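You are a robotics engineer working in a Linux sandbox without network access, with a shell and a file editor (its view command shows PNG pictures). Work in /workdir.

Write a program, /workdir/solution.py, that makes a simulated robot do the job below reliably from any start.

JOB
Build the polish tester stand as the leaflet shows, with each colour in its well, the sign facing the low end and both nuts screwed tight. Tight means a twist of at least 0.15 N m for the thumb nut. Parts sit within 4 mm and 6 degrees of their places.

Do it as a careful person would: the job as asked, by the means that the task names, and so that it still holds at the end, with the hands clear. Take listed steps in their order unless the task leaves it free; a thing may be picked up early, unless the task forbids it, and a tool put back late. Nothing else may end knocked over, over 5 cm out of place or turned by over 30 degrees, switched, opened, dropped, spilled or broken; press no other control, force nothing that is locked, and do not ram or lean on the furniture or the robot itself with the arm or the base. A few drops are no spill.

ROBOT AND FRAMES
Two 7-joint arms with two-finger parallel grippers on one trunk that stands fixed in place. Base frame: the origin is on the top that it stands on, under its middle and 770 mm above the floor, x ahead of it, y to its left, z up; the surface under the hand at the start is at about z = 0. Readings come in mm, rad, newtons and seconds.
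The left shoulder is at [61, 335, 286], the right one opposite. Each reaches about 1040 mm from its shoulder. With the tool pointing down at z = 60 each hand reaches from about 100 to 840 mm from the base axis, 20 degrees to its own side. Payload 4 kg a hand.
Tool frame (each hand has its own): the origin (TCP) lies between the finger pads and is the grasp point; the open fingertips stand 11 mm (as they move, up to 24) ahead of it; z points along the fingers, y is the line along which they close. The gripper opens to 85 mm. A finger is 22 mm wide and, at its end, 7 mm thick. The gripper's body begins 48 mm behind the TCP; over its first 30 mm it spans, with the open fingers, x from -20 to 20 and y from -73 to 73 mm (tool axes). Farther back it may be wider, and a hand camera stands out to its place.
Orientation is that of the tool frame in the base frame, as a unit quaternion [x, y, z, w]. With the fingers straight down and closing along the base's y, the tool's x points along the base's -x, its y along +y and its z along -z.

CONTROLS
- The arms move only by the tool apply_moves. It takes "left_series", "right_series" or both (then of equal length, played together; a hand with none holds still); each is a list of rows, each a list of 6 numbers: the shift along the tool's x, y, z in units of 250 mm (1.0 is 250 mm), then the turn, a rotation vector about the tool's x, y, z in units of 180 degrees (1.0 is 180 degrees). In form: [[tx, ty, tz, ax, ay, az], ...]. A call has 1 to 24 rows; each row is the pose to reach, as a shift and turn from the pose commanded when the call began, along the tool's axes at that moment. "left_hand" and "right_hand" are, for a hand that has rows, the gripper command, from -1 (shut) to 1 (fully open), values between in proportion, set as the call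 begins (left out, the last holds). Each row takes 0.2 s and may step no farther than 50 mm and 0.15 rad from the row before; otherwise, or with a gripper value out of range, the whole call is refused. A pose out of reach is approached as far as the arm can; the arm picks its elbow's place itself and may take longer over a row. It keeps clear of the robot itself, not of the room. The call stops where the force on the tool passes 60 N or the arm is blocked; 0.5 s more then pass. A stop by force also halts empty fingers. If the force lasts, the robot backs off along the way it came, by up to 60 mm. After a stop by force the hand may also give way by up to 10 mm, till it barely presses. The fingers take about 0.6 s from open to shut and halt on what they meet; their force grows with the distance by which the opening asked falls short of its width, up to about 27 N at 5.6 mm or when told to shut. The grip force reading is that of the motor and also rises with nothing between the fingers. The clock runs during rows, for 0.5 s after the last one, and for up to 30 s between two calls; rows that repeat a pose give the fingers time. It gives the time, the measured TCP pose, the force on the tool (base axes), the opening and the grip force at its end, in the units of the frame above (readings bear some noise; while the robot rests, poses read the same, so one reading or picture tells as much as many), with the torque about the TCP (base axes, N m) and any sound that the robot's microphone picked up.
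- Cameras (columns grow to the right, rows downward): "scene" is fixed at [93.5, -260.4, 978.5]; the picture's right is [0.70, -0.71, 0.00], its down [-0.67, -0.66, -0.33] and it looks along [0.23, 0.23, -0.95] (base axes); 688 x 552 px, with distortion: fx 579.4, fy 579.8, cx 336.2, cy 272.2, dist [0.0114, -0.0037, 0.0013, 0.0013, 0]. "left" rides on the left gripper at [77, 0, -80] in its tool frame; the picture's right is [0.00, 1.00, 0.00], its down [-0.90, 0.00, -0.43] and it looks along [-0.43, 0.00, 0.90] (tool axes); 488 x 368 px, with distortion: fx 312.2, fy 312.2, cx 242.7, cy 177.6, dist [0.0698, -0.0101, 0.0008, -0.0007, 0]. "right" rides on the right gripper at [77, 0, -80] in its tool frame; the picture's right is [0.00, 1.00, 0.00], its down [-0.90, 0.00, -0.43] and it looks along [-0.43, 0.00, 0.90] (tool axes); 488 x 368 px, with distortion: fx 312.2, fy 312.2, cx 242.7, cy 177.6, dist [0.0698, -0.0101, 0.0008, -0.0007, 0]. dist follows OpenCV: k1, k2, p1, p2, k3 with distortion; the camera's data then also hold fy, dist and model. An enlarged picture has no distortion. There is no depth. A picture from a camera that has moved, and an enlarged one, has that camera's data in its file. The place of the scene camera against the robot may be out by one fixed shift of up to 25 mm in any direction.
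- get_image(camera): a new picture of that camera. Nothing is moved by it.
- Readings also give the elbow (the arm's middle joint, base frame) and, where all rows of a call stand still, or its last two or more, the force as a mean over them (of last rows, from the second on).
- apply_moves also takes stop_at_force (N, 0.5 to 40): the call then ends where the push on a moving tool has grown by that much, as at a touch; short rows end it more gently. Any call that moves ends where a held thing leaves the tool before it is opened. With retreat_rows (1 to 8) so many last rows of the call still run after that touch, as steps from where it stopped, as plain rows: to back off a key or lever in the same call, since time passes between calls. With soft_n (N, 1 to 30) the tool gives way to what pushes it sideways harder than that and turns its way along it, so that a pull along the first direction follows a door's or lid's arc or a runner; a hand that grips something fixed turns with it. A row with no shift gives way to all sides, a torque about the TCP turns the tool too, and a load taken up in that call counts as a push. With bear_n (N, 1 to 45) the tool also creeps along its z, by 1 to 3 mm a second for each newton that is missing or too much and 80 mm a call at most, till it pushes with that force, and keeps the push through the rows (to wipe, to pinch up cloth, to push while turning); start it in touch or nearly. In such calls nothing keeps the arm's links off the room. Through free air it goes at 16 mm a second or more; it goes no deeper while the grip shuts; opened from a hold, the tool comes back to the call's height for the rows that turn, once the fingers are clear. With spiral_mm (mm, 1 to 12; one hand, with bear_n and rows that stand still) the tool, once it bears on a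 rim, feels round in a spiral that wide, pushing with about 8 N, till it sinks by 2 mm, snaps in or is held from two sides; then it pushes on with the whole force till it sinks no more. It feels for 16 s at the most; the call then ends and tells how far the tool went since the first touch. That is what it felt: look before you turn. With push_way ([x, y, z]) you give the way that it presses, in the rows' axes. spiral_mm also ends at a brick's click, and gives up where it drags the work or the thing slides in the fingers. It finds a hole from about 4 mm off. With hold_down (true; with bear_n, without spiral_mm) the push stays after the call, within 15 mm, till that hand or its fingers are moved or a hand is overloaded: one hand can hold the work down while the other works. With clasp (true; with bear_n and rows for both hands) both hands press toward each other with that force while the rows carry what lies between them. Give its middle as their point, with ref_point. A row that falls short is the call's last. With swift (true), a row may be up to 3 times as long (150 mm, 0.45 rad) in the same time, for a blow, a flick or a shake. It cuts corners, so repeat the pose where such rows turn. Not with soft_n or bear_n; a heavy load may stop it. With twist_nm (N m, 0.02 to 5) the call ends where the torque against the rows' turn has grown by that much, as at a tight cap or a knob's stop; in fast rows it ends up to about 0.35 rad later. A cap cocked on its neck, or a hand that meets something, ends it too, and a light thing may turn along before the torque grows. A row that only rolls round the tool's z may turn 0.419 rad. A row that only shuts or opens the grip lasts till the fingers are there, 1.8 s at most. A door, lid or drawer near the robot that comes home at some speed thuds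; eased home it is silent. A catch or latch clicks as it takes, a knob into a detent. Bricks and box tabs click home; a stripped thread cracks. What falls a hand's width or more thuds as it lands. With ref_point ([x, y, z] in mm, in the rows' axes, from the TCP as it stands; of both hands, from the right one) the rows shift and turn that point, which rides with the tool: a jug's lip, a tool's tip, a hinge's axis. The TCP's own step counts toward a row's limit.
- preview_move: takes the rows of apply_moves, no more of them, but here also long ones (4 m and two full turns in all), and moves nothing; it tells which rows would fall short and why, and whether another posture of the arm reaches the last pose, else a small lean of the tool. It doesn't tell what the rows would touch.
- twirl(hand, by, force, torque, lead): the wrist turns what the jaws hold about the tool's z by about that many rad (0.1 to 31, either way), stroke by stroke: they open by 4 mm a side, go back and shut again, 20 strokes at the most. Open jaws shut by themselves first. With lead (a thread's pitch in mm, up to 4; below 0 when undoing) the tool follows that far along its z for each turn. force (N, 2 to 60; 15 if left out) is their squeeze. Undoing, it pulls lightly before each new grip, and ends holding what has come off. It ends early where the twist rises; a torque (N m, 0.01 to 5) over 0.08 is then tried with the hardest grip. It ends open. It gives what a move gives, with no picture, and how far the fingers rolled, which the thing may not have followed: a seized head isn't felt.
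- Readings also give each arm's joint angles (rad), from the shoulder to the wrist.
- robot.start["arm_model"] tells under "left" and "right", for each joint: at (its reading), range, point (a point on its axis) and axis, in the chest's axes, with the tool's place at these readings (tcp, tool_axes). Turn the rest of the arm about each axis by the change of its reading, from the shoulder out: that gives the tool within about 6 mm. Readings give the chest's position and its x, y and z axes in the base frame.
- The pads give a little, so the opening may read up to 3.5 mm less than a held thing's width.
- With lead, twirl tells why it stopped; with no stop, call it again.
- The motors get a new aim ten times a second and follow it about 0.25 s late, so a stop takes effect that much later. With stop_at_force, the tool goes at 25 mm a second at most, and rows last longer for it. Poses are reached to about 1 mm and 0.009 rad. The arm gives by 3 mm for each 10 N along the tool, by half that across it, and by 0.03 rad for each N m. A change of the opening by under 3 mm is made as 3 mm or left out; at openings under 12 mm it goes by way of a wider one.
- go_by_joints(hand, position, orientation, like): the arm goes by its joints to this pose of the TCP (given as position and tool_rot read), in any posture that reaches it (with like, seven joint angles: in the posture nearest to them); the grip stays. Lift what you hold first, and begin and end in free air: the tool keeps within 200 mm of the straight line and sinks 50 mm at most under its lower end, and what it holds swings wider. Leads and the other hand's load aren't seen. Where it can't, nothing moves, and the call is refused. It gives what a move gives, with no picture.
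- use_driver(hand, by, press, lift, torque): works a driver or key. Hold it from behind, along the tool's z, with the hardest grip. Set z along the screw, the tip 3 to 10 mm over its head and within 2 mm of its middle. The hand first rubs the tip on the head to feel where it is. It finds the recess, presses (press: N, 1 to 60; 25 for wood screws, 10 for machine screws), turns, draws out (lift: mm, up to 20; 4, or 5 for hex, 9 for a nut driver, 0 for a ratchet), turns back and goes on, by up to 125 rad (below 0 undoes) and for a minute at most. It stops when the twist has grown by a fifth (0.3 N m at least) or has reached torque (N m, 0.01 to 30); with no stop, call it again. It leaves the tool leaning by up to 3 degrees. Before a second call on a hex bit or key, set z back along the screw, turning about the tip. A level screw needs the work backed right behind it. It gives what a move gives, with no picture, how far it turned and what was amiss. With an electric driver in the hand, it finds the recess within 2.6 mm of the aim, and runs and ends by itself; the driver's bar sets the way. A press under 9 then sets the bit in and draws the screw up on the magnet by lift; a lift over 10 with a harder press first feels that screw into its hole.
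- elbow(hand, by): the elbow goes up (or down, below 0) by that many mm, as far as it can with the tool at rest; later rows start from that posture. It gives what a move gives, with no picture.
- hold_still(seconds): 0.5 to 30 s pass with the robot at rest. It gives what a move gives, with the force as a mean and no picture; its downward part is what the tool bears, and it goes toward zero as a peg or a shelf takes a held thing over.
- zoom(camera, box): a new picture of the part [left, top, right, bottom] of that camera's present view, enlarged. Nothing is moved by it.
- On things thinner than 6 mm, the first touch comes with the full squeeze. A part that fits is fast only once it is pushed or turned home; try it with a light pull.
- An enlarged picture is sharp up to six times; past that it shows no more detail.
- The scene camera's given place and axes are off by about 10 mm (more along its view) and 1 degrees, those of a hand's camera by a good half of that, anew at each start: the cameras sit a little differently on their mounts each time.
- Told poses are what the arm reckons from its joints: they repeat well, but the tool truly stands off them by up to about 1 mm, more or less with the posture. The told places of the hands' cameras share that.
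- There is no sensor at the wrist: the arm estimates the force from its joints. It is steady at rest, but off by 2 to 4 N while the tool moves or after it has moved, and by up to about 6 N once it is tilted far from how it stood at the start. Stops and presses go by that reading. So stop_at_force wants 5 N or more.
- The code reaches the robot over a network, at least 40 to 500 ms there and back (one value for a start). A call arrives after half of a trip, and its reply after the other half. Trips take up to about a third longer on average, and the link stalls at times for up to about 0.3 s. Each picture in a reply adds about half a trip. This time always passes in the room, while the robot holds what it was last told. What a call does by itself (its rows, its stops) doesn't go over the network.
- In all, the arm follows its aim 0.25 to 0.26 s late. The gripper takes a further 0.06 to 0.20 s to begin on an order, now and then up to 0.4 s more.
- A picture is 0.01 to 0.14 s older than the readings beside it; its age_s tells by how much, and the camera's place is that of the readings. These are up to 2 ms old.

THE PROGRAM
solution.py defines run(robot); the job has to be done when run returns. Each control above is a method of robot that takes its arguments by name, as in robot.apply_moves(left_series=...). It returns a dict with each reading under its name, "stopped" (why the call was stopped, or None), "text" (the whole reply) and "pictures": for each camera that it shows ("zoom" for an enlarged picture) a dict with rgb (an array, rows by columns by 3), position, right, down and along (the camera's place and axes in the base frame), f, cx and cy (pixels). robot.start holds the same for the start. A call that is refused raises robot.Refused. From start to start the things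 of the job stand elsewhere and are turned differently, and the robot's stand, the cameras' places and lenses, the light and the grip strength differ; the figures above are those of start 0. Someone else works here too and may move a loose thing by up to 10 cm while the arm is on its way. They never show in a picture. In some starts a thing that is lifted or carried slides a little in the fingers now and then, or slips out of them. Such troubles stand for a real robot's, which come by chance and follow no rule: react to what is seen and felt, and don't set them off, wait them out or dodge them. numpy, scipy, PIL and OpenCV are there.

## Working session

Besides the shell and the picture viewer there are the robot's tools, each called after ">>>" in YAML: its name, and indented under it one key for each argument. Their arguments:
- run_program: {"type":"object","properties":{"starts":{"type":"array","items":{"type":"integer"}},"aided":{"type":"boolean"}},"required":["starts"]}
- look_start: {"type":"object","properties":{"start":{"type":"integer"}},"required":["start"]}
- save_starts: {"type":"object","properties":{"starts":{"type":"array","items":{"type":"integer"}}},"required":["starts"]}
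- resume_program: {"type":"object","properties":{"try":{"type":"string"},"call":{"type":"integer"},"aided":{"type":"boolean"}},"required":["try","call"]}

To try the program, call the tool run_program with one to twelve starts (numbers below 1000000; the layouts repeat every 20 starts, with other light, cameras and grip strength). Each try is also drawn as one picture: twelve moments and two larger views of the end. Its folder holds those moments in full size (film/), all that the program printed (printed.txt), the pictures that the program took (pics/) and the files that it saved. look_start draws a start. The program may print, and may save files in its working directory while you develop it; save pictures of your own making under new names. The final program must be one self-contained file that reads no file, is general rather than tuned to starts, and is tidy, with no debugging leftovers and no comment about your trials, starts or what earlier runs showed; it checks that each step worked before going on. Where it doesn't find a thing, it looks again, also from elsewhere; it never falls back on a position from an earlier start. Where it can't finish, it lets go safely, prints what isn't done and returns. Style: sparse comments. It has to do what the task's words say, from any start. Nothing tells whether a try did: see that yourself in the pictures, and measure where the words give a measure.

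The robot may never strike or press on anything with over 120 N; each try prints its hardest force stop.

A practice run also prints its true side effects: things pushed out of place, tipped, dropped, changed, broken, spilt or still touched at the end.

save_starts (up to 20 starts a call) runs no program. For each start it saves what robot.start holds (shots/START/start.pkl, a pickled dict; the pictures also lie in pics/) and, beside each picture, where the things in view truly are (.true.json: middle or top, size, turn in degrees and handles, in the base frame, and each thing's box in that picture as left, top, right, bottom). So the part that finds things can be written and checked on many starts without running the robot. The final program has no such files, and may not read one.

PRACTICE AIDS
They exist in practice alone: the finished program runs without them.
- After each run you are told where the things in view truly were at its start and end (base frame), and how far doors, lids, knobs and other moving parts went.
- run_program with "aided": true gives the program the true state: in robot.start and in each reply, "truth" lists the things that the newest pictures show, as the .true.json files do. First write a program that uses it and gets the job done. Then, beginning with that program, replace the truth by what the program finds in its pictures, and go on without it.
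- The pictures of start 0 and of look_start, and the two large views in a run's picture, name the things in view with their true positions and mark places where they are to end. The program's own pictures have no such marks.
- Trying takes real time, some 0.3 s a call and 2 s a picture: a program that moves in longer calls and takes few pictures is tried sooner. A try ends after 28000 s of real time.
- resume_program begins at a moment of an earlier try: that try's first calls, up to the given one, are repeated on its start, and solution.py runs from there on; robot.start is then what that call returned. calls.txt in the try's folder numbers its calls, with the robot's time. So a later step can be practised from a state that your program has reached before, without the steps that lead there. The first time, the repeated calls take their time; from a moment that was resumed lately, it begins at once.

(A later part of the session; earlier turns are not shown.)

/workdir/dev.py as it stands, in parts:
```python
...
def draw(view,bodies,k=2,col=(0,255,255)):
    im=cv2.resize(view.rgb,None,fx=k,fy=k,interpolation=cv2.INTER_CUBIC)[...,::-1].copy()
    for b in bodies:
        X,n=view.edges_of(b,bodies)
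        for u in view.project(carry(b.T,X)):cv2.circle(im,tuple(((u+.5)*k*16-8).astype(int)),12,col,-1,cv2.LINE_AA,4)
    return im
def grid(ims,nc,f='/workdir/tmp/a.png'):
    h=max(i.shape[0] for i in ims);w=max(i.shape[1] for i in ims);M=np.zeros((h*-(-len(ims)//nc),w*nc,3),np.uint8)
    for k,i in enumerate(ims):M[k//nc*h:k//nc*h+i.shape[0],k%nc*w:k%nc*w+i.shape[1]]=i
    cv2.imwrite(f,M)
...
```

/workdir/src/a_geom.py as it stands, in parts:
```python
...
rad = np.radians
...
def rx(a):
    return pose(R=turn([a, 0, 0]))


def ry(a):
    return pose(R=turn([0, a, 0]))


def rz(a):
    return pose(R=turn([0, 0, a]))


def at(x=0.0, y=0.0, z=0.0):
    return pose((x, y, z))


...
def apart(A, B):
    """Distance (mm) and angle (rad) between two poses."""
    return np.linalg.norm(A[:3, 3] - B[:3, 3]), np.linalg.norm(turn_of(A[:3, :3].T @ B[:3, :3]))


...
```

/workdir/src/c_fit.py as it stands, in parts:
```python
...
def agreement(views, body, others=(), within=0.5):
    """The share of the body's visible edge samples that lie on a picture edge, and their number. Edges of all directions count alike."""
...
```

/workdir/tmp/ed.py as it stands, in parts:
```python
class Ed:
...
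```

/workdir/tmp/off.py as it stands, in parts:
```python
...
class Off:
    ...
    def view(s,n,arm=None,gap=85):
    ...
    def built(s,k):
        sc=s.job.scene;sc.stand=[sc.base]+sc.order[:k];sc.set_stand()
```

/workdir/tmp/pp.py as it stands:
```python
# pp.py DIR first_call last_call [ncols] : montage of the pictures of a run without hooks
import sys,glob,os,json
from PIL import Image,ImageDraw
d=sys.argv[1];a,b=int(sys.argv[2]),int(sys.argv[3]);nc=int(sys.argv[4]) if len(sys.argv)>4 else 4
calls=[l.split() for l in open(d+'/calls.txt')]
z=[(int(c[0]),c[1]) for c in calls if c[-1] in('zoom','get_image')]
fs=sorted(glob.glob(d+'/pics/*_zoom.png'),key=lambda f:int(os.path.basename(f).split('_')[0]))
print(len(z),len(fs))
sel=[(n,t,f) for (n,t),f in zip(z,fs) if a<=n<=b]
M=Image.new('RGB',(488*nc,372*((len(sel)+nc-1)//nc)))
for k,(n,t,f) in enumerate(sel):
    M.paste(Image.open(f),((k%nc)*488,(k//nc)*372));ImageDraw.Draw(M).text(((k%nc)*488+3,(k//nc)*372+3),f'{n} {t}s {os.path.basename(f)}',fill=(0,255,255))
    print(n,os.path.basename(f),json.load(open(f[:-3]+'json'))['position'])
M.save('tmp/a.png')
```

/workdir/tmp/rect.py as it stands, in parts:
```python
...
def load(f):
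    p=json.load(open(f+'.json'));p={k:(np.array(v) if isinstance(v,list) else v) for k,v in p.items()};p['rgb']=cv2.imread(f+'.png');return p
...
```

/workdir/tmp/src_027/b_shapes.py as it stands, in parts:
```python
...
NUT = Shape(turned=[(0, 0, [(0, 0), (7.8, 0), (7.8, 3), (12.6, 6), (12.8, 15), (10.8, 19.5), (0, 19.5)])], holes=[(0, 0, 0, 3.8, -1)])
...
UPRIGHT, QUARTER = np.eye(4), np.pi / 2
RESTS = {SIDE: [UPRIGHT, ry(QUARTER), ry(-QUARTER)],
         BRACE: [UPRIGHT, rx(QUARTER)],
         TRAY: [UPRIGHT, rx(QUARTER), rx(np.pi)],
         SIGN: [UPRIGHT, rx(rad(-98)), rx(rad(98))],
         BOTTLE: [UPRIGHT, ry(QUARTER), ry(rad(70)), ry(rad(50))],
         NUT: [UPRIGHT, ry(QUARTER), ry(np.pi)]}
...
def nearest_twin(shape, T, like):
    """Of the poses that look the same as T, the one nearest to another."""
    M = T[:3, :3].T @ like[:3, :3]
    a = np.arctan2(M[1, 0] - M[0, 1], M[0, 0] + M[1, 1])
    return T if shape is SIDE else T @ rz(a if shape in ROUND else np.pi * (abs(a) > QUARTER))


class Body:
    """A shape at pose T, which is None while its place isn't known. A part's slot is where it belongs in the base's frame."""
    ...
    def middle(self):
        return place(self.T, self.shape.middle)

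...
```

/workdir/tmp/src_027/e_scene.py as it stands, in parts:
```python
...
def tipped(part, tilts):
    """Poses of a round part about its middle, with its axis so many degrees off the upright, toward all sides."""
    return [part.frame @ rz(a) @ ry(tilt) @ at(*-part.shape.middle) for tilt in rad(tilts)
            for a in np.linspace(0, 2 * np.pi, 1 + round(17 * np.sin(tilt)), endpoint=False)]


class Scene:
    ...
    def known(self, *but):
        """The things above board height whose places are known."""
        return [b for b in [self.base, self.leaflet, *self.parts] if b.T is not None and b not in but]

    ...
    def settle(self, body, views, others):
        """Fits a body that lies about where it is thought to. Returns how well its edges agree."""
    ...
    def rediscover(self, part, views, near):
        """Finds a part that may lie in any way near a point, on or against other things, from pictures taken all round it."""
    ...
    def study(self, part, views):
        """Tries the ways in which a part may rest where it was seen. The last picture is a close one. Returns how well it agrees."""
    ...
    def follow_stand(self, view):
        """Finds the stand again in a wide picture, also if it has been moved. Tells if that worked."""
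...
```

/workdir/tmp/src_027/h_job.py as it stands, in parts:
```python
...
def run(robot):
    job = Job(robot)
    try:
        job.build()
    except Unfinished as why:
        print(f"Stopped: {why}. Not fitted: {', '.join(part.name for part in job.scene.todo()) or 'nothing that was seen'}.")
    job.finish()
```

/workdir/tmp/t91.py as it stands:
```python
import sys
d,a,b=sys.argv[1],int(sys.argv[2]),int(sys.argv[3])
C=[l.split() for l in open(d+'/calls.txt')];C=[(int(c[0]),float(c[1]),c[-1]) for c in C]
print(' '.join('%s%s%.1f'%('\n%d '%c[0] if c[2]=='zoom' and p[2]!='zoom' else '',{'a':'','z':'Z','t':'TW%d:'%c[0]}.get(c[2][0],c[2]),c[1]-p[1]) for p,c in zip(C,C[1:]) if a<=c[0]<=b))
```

```bash
cd /workdir && cat > tmp/t93.py <<'E'
exec(open('/workdir/tmp/off.py').read())
import time
o=Off('/workdir/runs/028_start200');o.built(13);sc=o.job.scene;nut=sc.order[13]
def desc(b):
    z=b.T[:3,2];return '%s az %.0f el %.0f'%(b.middle.round(1),np.degrees(np.arctan2(z[1],z[0])),np.degrees(np.arcsin(z[2])))
V=[o.view(n) for n in (639,641,645,648)];print([v.arm.hand for v in V]);sc.follow_stand(V[0])
sc.rediscover(nut,V,np.array([460,-40,30.]));print(desc(nut))
ims=[]
for far,close in (660,665),(669,673),(677,679),(683,685),(688,690),(695,697),(701,704):
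    F=o.view(far);s=sc.settle(nut,[F],sc.known(nut,sc.leaflet));print(far,F.arm.hand,'%.2f'%s,desc(nut),end=' -> ');T=nut.T
    res=[]
    for h in 'lr':
        C=o.view(close,h,gap=39.5);nut.T=T;t=time.time();s=sc.study(nut,[F,C]);res.append((s,h,nut.T,C,time.time()-t))
    s,h,nut.T,C,t=max(res,key=lambda r:r[0]);print(h,'%.2f'%s,desc(nut),'turn %.2f'%apart(nearest_twin(NUT,nut.T,T),T)[1],'%.0fs'%t);ims.append(draw(C,[nut,sc.base],1))
grid(ims,4)
E
python3 tmp/t93.py; for s in 204 205 206 213 217; do echo $s; python3 tmp/t91.py runs/028_start$s 350 700 | awk '{n=0; for(i=1;i<=NF;i++) if($i ~ /^Z/) n++; printf "%s(%d,%d) ", $1,n,NF}'; echo; done
```

```text
['right', 'right', 'right', 'right']
[436.2 -45.9   1.9] az -52 el 81
660 right 0.40 [435.2 -45.9   2.3] az -43 el 79 -> r 0.52 [431.1 -45.3   4.2] az -20 el 39 turn 0.71 5s
669 left 0.64 [434.2 -39.2   3.5] az -16 el 42 -> r 0.29 [433.2 -40.4   9.9] az 50 el 90 turn 0.83 5s
677 left 0.49 [437.4 -40.5   9.9] az 36 el 90 -> l 0.73 [437.7 -38.7   9.7] az -18 el 53 turn 0.65 5s
683 right 0.45 [433.4 -45.8   8.4] az -17 el 52 -> r 0.57 [433.1 -46.3  12.7] az -0 el 2 turn 0.91 5s
688 right 0.47 [433.5 -46.2  11.5] az 1 el 5 -> r 0.85 [433.9 -46.2  11.3] az -21 el 48 turn 0.83 5s
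695 right 0.56 [433.7 -40.9  10.6] az -17 el 46 -> l 0.63 [434.9 -45.6  14.3] az -31 el 1 turn 0.81 5s
701 left 0.52 [434.2 -46.6  13.9] az -30 el 3 -> l 0.66 [435.  -46.9  10.9] az -20 el 43 turn 0.71 5s
204
1.1(0,3) 353(1,3) 355(1,6) 360(1,3) 362(1,3) 364(1,7) 370(1,3) 372(2,9) 380(2,5) 384(2,7) 390(2,6) 395(2,27) 421(2,27) 447(2,29) 475(2,28) 502(2,4) 505(1,3) 507(1,7) 513(1,3) 515(1,6) 520(1,3) 522(1,3) 524(1,5) 528(1,3) 530(1,4) 533(1,8) 540(1,3) 542(2,5) 546(2,6) 551(2,28) 578(2,28) 605(2,28) 632(2,7) 638(1,3) 640(1,3) 642(1,3) 644(1,4) 
205
(0,0) 350(1,3) 352(2,4) 355(2,5) 359(2,5) 363(2,4) 366(1,3) 368(1,7) 374(1,3) 376(2,5) 380(2,5) 384(2,4) 387(1,3) 389(1,8) 396(1,3) 398(2,5) 402(2,5) 406(2,4) 409(1,3) 411(1,3) 413(1,7) 419(1,7) 425(1,3) 427(2,5) 431(2,5) 435(2,7) 441(1,3) 443(1,7) 449(1,3) 451(1,5) 455(1,8) 462(1,3) 464(2,5) 468(2,6) 473(2,27) 499(2,27) 525(2,33) 557(2,28) 584(2,7) 590(1,7) 596(1,8) 603(1,3) 605(2,5) 609(2,6) 614(2,27) 640(2,27) 666(2,29) 694(2,8) 
206
(0,0) 350(1,5) 354(1,3) 356(1,3) 358(1,7) 364(1,3) 366(1,6) 371(1,4) 374(1,3) 376(1,7) 382(1,3) 384(2,5) 388(2,6) 393(2,27) 419(2,29) 447(2,33) 479(2,10) 488(2,4) 491(1,5) 495(1,9) 503(1,3) 505(1,6) 510(1,3) 512(1,3) 514(1,7) 520(1,3) 522(2,5) 526(2,7) 532(2,27) 558(2,27) 584(2,30) 613(2,6) 618(1,3) 620(1,3) 622(1,4) 625(1,4) 
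213
2.0(0,5) 355(1,3) 357(2,4) 360(2,5) 364(2,5) 368(2,6) 373(1,3) 375(1,7) 381(1,3) 383(2,5) 387(2,6) 392(2,27) 418(2,27) 444(2,31) 474(2,29) 502(2,4) 505(1,4) 508(1,4) 511(1,4) 514(1,8) 521(1,3) 523(1,6) 528(1,4) 531(1,5) 535(1,7) 541(1,4) 544(1,6) 549(1,4) 552(1,4) 555(1,7) 561(1,3) 563(2,7) 569(2,6) 574(2,27) 600(2,27) 626(2,29) 654(2,24) 677(2,4) 680(1,3) 682(1,4) 685(1,3) 687(1,4) 
217
2.8(0,1) 351(1,3) 353(1,7) 359(1,3) 361(2,5) 365(2,5) 369(2,4) 372(1,6) 377(1,7) 383(1,4) 386(2,5) 390(2,6) 395(2,27) 421(2,27) 447(2,29) 475(2,19) 493(2,6) 498(1,6) 503(1,5) 507(1,4) 510(1,9) 518(1,3) 520(1,6) 525(1,5) 529(1,4) 532(1,7) 538(1,3) 540(1,6) 545(1,3) 547(1,3) 549(1,8) 556(1,4) 559(1,6) 564(1,6) 569(1,3) 571(1,6) 576(1,3) 578(1,3) 580(1,3) 582(1,4) 585(1,5) 589(1,9) 597(1,3) 599(2,5) 603(2,7) 609(2,27) 635(2,27) 661(2,32) 692(2,10) 
```

View /workdir/tmp/a.png

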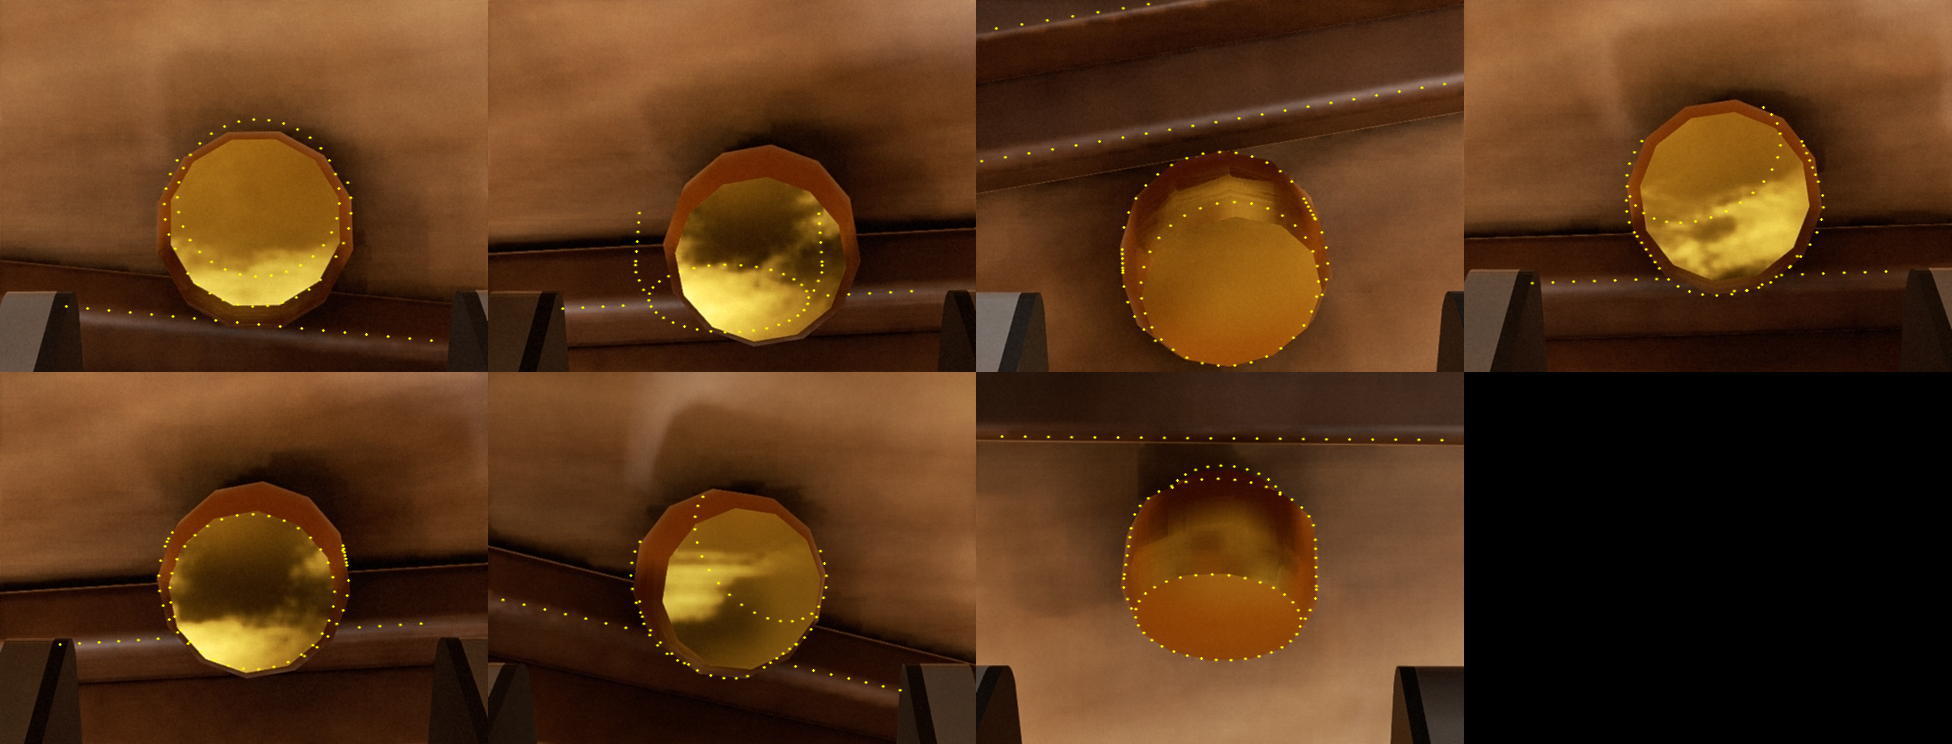

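```bash
cd /workdir && python3 - <<'E'
import subprocess
from PIL import Image
rows=[]
for s,a,b in (204,505,533),(205,438,455),(206,491,514),(217,556,589):
    print(s,subprocess.run(f'python3 tmp/pp.py runs/028_start{s} {a} {b} 10',shell=True,capture_output=True,text=True).stdout.replace('\n','; '))
    rows.append(Image.open('tmp/a.png').crop((0,0,4880,372)).resize((2440,186)))
M=Image.new('RGB',(2440,186*4))
for k,r in enumerate(rows):M.paste(r,(0,186*k))
M.save('tmp/a.png')
E
```

```text
204 187 187; 505 556_zoom.png [318.6, -549.4, 355.1]; 507 558_zoom.png [338.7, -564.6, 132.5]; 513 564_zoom.png [567.1, 10.0, 337.7]; 515 567_zoom.png [566.9, 9.3, 139.6]; 520 572_zoom.png [576.9, 4.1, 134.9]; 522 574_zoom.png [571.0, 55.6, 355.3]; 524 576_zoom.png [560.3, 58.0, 156.3]; 528 580_zoom.png [448.8, 201.8, 426.5]; 530 582_zoom.png [343.5, 62.3, 354.0]; 533 585_zoom.png [357.3, 68.1, 158.8]; 
205 202 202; 441 487_zoom.png [365.1, -265.8, 356.5]; 443 489_zoom.png [383.4, -247.6, 159.0]; 449 496_zoom.png [199.9, -137.6, 422.5]; 451 498_zoom.png [484.4, -237.8, 354.5]; 455 502_zoom.png [399.6, -242.2, 157.7]; 
206 177 177; 491 543_zoom.png [473.8, -276.6, 336.8]; 495 548_zoom.png [172.1, -462.6, 172.9]; 503 556_zoom.png [317.7, -244.9, 377.8]; 505 558_zoom.png [317.2, -245.1, 171.2]; 510 563_zoom.png [329.9, -237.7, 171.0]; 512 565_zoom.png [298.4, -283.2, 356.8]; 514 567_zoom.png [306.1, -273.9, 150.4]; 
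217 199 199; 556 611_zoom.png [403.8, 204.4, 387.5]; 559 614_zoom.png [403.0, 204.1, 190.3]; 564 619_zoom.png [376.8, 209.8, 173.8]; 569 624_zoom.png [488.7, 250.9, 354.4]; 571 626_zoom.png [420.4, 274.7, 158.9]; 576 632_zoom.png [465.1, 216.4, 424.0]; 578 634_zoom.png [632.9, 203.7, 365.0]; 580 636_zoom.png [302.3, 29.7, 369.0]; 582 638_zoom.png [310.3, 383.0, 364.7]; 585 641_zoom.png [331.2, 211.3, 375.6]; 589 645_zoom.png [276.1, 267.1, 153.0]; 
```

View /workdir/tmp/a.png

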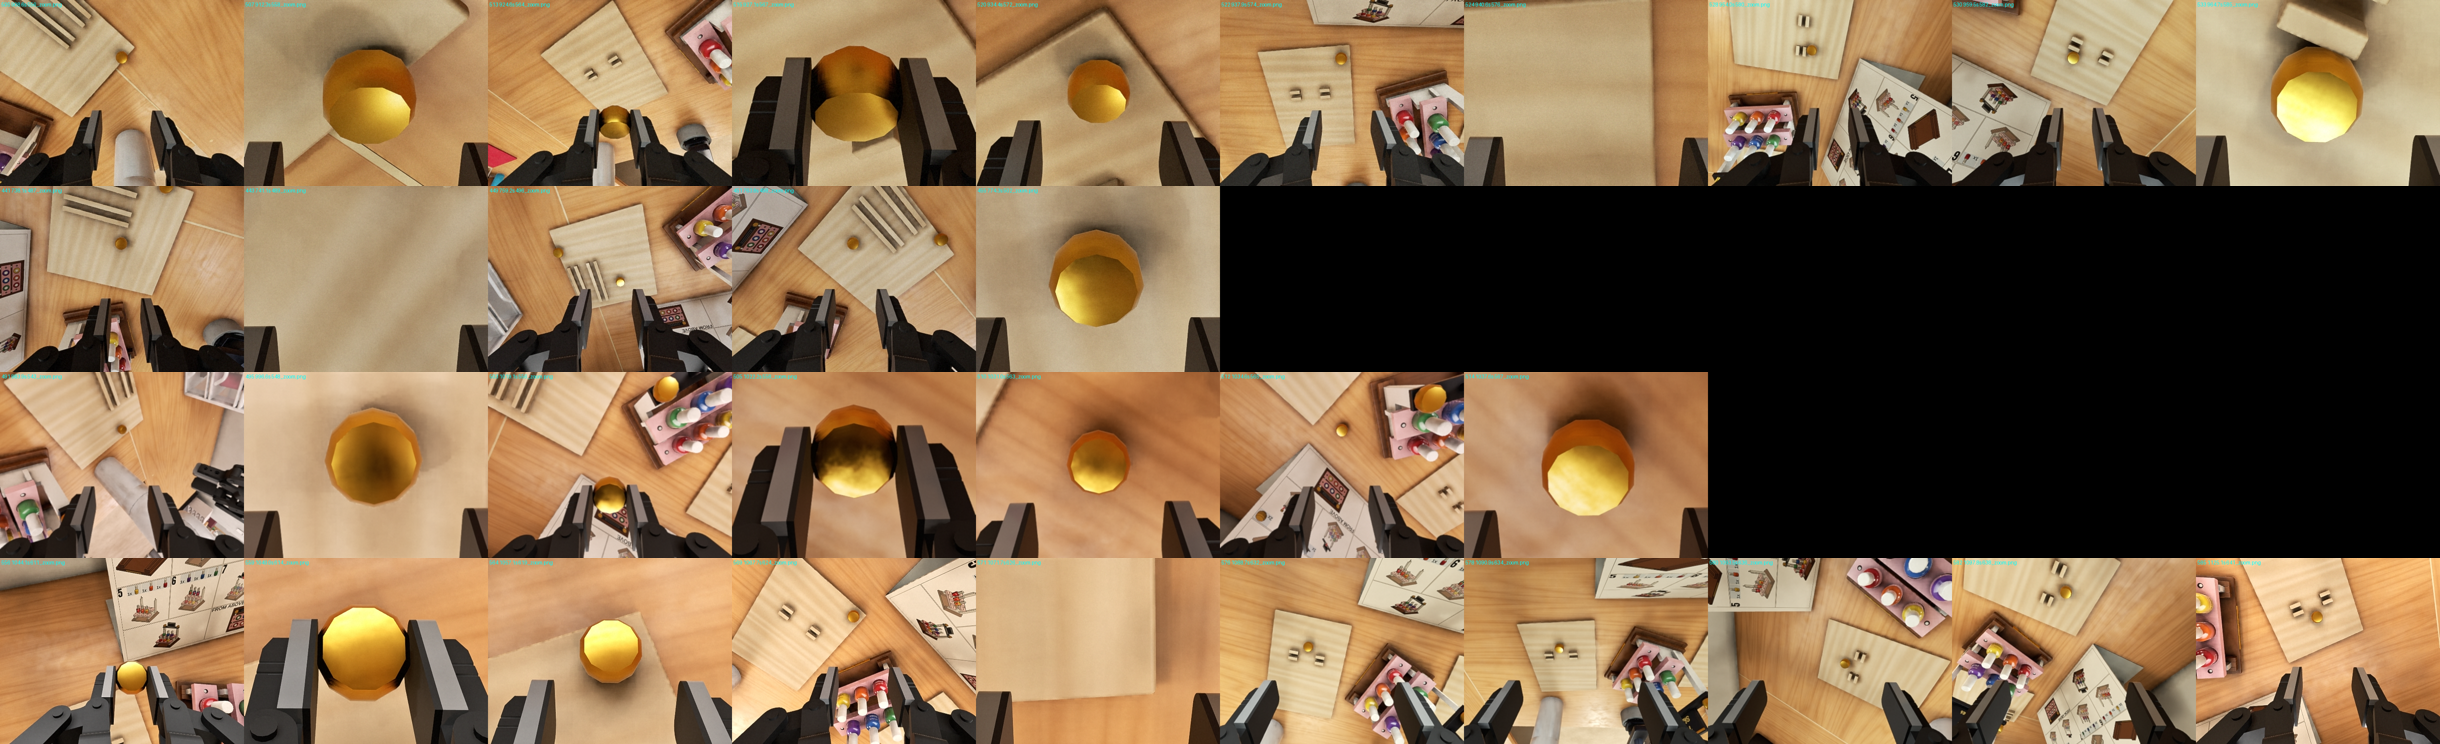

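```bash
cd /workdir && cat tmp/t83.py tmp/both.sh; grep -n "RESTS\|tipped" src/*.py; python3 -c "
import json,glob;print(json.load(open(glob.glob('runs/028_start200/pics/725_zoom.json')[0])))"; nproc
```

```text
exec(open('/workdir/tmp/off.py').read())
D=pickle.load(open('/workdir/tmp/nuts.pkl','rb'));half=int(sys.argv[1]);out=[]
def vw(r):return View(r['p'],r['mount'],[Body(finger_shape(round(r['gap'])),r['tool'])])
for k,x in enumerate(D):
    if k%2!=half:continue
    if len(sys.argv)>2 and x['log'][2]>0.99 and x['log'][0]>0.7:continue
    sc=Scene();B=[sc.base,sc.leaflet,*sc.boards,*sc.parts]
    for b,T in zip(B,x['B']):b.T=T
    nut=min(sc.of(NUT),key=lambda n:1e9 if n.T is None else np.linalg.norm(n.middle-x['log'][1]))
    rng=np.random.default_rng(k);nut.T=at(*(x['log'][1]+rng.normal(size=3)*(2,2,1)))@rx(0.2)@at(*-NUT.middle)
    V=[vw(x['far']),vw(x['close'])];t=time.process_time();s=sc.study(nut,V);t=time.process_time()-t
    bad=abs(nut.T[2,2]-x['log'][2])>0.15 or s<0.6 or np.linalg.norm(nut.middle-x['log'][1])>1.5
    if bad or t>4:print(x['name'],'old %.2f up %.2f'%(x['log'][0],x['log'][2]),'new %.2f up %.2f'%(s,nut.T[2,2]),nut.middle-x['log'][1],'%.1fs'%t,flush=True)
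    if bad:
        im=draw(V[1],[nut],1);cv2.putText(im,x['name'][4:]+' %.2f'%s,(5,18),0,.6,(0,0,255),2);out.append(im)
pickle.dump(out,open(f'/workdir/tmp/ims{half}.pkl','wb'))
#!/bin/bash
s=$1;shift
(OMP_NUM_THREADS=1 python3 $s 0 "$@" > tmp/o0.txt 2>&1 & OMP_NUM_THREADS=1 python3 $s 1 "$@" > tmp/o1.txt 2>&1; wait); cat tmp/o0.txt tmp/o1.txt
python3 -c "
exec(open('/workdir/dev.py').read())
I=sum((pickle.load(open(f'/workdir/tmp/ims{h}.pkl','rb')) for h in (0,1)),[])
os.path.exists('/workdir/tmp/a.png') and os.remove('/workdir/tmp/a.png')
I and grid(I,min(4,len(I)))"
src/b_shapes.py:161:RESTS = {SIDE: [UPRIGHT, ry(QUARTER), ry(-QUARTER)],
src/b_shapes.py:168:STANCES = {shape: rests if shape in (SIDE, SIGN) else [UPRIGHT, ry(QUARTER)] for shape, rests in RESTS.items()}
src/e_scene.py:24:def tipped(part, tilts):
src/e_scene.py:95:        usual = any(abs(abs(body.T[2, :3]) @ abs(rest[2, :3]) - 1) < (0.02 if body.shape is SIDE else 0.004) for rest in RESTS[body.shape])
src/e_scene.py:122:        for k, rest in enumerate([UPRIGHT] if shape is NUT else RESTS[shape]):
src/e_scene.py:170:        for T in tipped(part, (0, 90, 180)) if shape is NUT else [part.T]:
src/e_scene.py:179:            trials += [(0.9 * self.settle(trial, views, others), trial) for T in tipped(part, range(0, 181, 18)) for trial in [Body(NUT, T)]]
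{'position': [528.2, -83.6, 133.1], 'right': [-0.2603, -0.9612, -0.0907], 'down': [-0.8037, 0.1635, 0.5722], 'along': [-0.5352, 0.2218, -0.815], 'f': 1157.7, 'cx': 261.1, 'cy': 179.1, 'age_s': 0.099}
2
```

```bash
cd /workdir && python3 - <<'E'
exec(open('tmp/ed.py').read())
with Ed('src/b_shapes.py') as r:
    r("""         NUT: [UPRIGHT, ry(QUARTER), ry(np.pi)]}""","""         NUT: [ry(a) for a in rad([0, 48, 90, 114, 180])]}""")
with Ed('src/e_scene.py') as r:
    r('''    """Poses of a round part about its middle, with its axis so many degrees off the upright, toward all sides."""
    return [part.frame @ rz(a) @ ry(tilt) @ at(*-part.shape.middle) for tilt in rad(tilts)
            for a in np.linspace(0, 2 * np.pi, 1 + round(17 * np.sin(tilt)), endpoint=False)]''',
'''    """Poses of a round part about its middle, tilted in each of these ways toward all sides."""
    return [part.frame @ rz(a) @ tilt @ at(*-part.shape.middle) for tilt in tilts
            for a in np.linspace(0, 2 * np.pi, 1 + round(17 * tilt[0, 2]), endpoint=False)]''')
    r("tipped(part, (0, 90, 180))","tipped(part, RESTS[NUT])")
    r("""            trials += [(0.9 * self.settle(trial, views, others), trial) for T in tipped(part, range(0, 181, 18)) for trial in [Body(NUT, T)]]""",
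"""            leaning = [Body(NUT, T) for T in tipped(part, map(ry, np.linspace(0, np.pi, 11)))]
            trials += [(0.9 * self.settle(trial, views, others), trial) for trial in leaning]""")
E
cat > tmp/t94.py <<'E'
exec(open('/workdir/tmp/off.py').read())
import time
o=Off('/workdir/runs/028_start200');o.built(13);sc=o.job.scene;nut=sc.order[13]
def desc(b):
    z=b.T[:3,2];return '%s az %.0f el %.0f'%(b.middle.round(1),np.degrees(np.arctan2(z[1],z[0])),np.degrees(np.arcsin(z[2])))
sc.follow_stand(o.view(639,'r'));B=sc.base.T
true=at(434,-46,11)@rz(rad(-20))@ry(rad(45))@at(*-NUT.middle)
def pick(n,gap):
    def m(h):
        v=o.view(n,h,gap);b=Body(NUT,true);s=sc.settle(b,[v],sc.known(nut,sc.leaflet));return s+agreement([v],sc.base,sc.known(),1.0)[0]-np.linalg.norm(b.middle-(434,-46,11))/10
    return o.view(n,max('lr',key=m),gap)
ims=[];pairs=[(pick(f,60),pick(c,39.5)) for f,c in ((660,665),(669,673),(677,679),(683,685),(688,690),(695,697),(701,704))]
for k,(F,C) in enumerate(pairs):
  for T in (at(436,-45,4)@rx(0.15)@at(*-NUT.middle),true):
    nut.T=T;sc.settle(nut,[F],sc.known(nut,sc.leaflet));T=nut.T
    t=time.time();s=sc.study(nut,[F,C]);print(k,F.arm.hand,C.arm.hand,'%.2f'%s,desc(nut),'turn %.2f'%apart(nearest_twin(NUT,nut.T,T),T)[1],'%.0fs'%(time.time()-t))
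  ims.append(draw(C,[nut,sc.base],1))
grid(ims,4)
E
python3 tmp/t94.py; cp tmp/a.png tmp/b.png; time bash tmp/both.sh tmp/t83.py
```

```text
0 right right 0.87 [433.  -46.3  11.7] az -19 el 42 turn 0.75 3s
0 right right 0.87 [433.1 -46.1  11.6] az -20 el 43 turn 0.04 3s
1 right right 0.87 [433.5 -45.6  11.8] az -21 el 43 turn 0.71 3s
1 right right 0.87 [433.4 -45.7  12. ] az -19 el 42 turn 0.02 3s
2 right right 0.78 [434.2 -44.9  11.4] az -20 el 43 turn 0.80 4s
2 right right 0.78 [434.2 -44.8  11.3] az -21 el 43 turn 0.05 4s
3 right right 0.86 [433.4 -45.9  11.9] az -21 el 42 turn 0.75 3s
3 right right 0.86 [433.6 -46.   11.9] az -20 el 43 turn 0.05 3s
4 right right 0.86 [433.5 -46.1  11.7] az -20 el 45 turn 0.79 3s
4 right right 0.87 [433.6 -46.1  11.7] az -20 el 45 turn 0.00 3s
5 left left 0.86 [433.4 -46.1  12.5] az -17 el 42 turn 0.78 3s
5 left left 0.87 [433.6 -46.1  12.6] az -18 el 42 turn 0.04 3s
6 left left 0.68 [435.1 -47.   10.2] az -19 el 43 turn 0.73 3s
6 left left 0.69 [435.1 -47.   10.1] az -19 el 43 turn 0.01 4s
014_start59:360 old 0.79 up 1.00 new 0.79 up 1.00 [-0.02  0.01 -0.01] 6.3s
016_start80:521 old 0.01 up 1.00 new 0.01 up 1.00 [-0.66 -1.73 -7.9 ] 5.9s
020_start104:550 old 0.80 up 1.00 new 0.80 up 1.00 [ 0.04  0.02 -0.01] 6.0s
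020_start105:545 old 0.90 up 1.00 new 0.88 up 1.00 [0.08 0.01 0.4 ] 7.6s
020_start105:586 old 0.91 up 1.00 new 0.90 up 1.00 [-0.14 -0.05  0.06] 7.2s
020_start105:600 old 0.91 up 1.00 new 0.87 up 1.00 [ 0.01 -0.16  0.02] 7.5s
020_start105:673 old 0.43 up 0.03 new 0.63 up 0.28 [0.9  1.58 1.1 ] 6.0s
020_start105:688 old 0.68 up 1.00 new 0.87 up 0.01 [-0.07 -0.15  3.13] 2.9s
020_start105:711 old 0.40 up 0.05 new 0.45 up 0.02 [ 0.19 -0.71  0.24] 6.2s
020_start113:483 old 0.85 up 0.99 new 0.82 up 0.98 [-0.26  0.08  0.  ] 5.9s
022_start120:563 old 0.76 up -1.00 new 0.80 up -1.00 [-0.3   0.11 -0.37] 6.1s
024_start150:496 old 0.01 up 1.00 new 0.01 up 0.67 [ 0.23 -0.58  0.99] 6.0s
024_start152:312 old 0.72 up 1.00 new 0.72 up 1.00 [ 0.02  0.02 -0.05] 5.9s
025_start163:466 old 0.05 up -0.04 new 0.13 up -0.29 [-1.51  1.33 -3.84] 5.9s
025_start164:402 old 0.80 up 1.00 new 0.79 up 1.00 [-0.05 -0.01 -0.1 ] 6.1s
025_start164:519 old 0.79 up 1.00 new 0.79 up 1.00 [-0.    0.01 -0.  ] 6.3s
025_start177:475 old 0.45 up -1.00 new 0.73 up -1.00 [-0.19 -0.06  2.04] 6.7s
020_start104:398 old 0.49 up 0.02 new 0.79 up -1.00 [-0.55  2.67 -1.01] 2.8s
020_start104:568 old 0.83 up 1.00 new 0.83 up 1.00 [ 0.02 -0.02 -0.03] 6.0s
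020_start105:442 old 0.85 up 1.00 new 0.85 up 1.00 [ 0.04 -0.03 -0.05] 6.1s
020_start105:578 old 0.90 up 1.00 new 0.90 up 1.00 [-0.01 -0.2   0.27] 7.4s
020_start105:593 old 0.92 up 1.00 new 0.90 up 1.00 [-0.09 -0.14  0.09] 7.4s
020_start105:608 old 0.93 up 1.00 new 0.89 up 1.00 [ 0.37  0.01 -0.17] 6.4s
020_start105:693 old 0.70 up -0.02 new 0.71 up -0.01 [-0.01 -0.08 -0.22] 6.1s
020_start105:706 old 0.51 up 0.02 new 0.54 up -0.05 [-0.69 -1.21  0.43] 6.4s
021_start118:488 old 0.79 up 1.00 new 0.78 up 1.00 [-0.01  0.   -0.07] 5.7s
022_start125:541 old 0.80 up 1.00 new 0.80 up 1.00 [ 0.03 -0.01  0.05] 6.2s
022_start136:436 old 0.01 up 1.00 new 0.01 up 1.00 [-0.17  0.24 -0.02] 6.2s
022_start136:480 old 0.63 up 0.97 new 0.74 up -1.00 [ 0.4  -0.03  3.13] 2.8s
024_start141:507 old 0.01 up 0.01 new 0.01 up 0.67 [-0.41 -2.35 -1.38] 5.8s
025_start163:473 old 0.74 up 1.00 new 0.73 up 1.00 [-0.07 -0.02 -0.04] 5.8s
025_start164:421 old 0.72 up 1.00 new 0.72 up 1.00 [-0.05  0.01 -0.01] 6.2s
025_start164:540 old 0.76 up 1.00 new 0.76 up 1.00 [-0.01  0.05 -0.05] 6.0s
real	4m40.877s
user	8m57.522s
sys	0m6.530s
```

View /workdir/tmp/b.png

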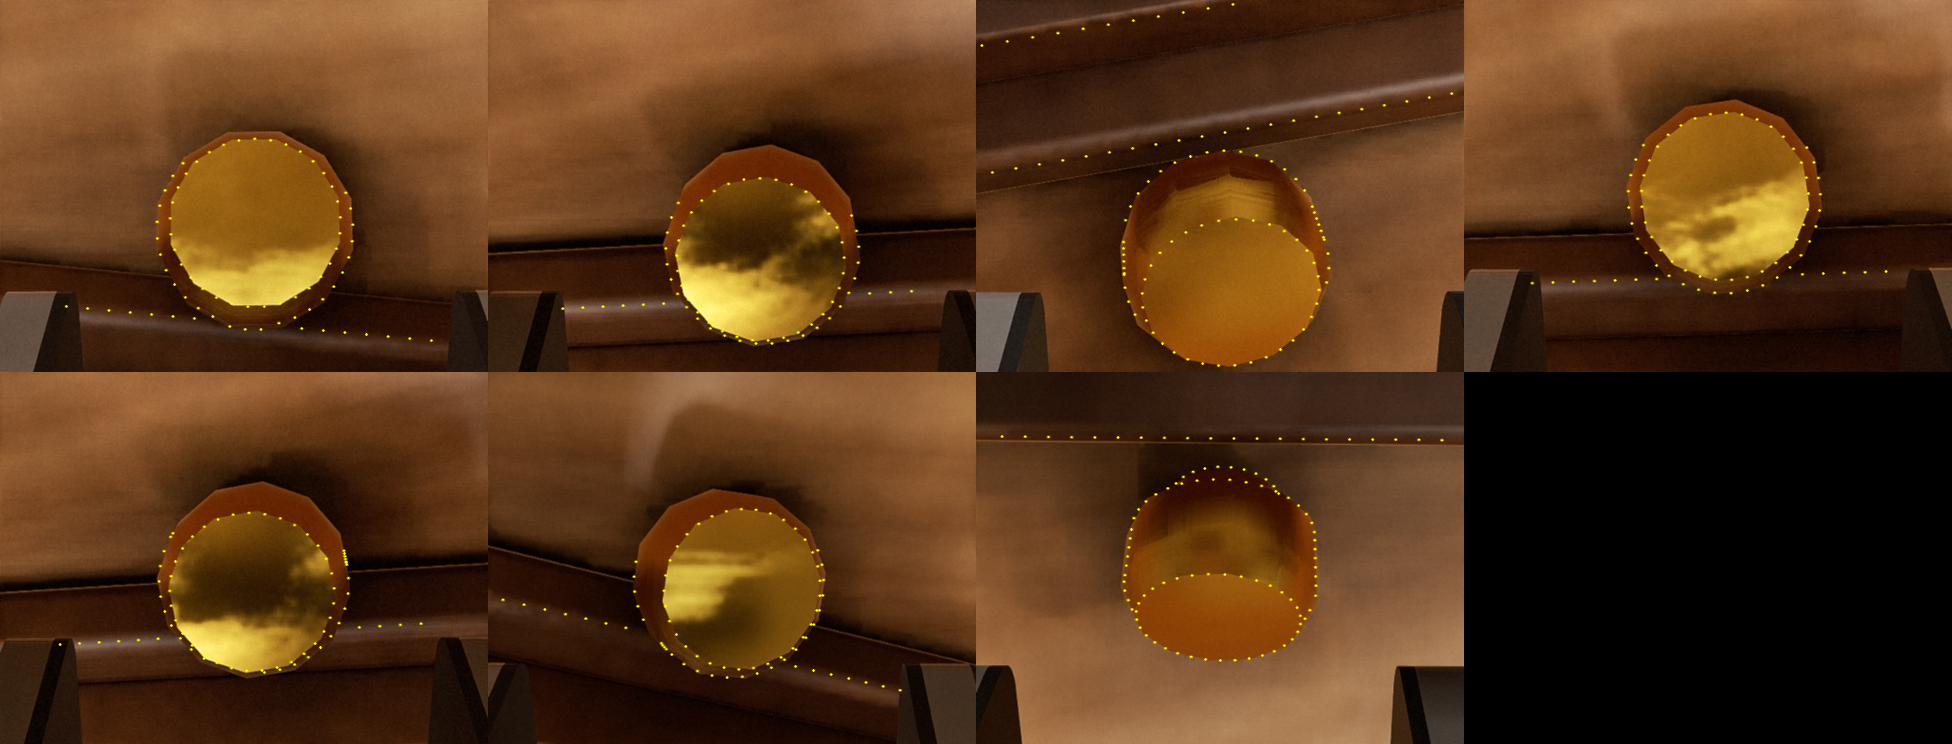

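```bash
cd /workdir; ls; diff <(cat tmp/solution_027.py) solution.py && echo same; wc -l solution.py
```

```text
build.py
dev.py
exp
hooks.py
mont.py
pics
replay.py
runs
shots
solution.py
src
start0
tmp
same
2133 solution.py
```

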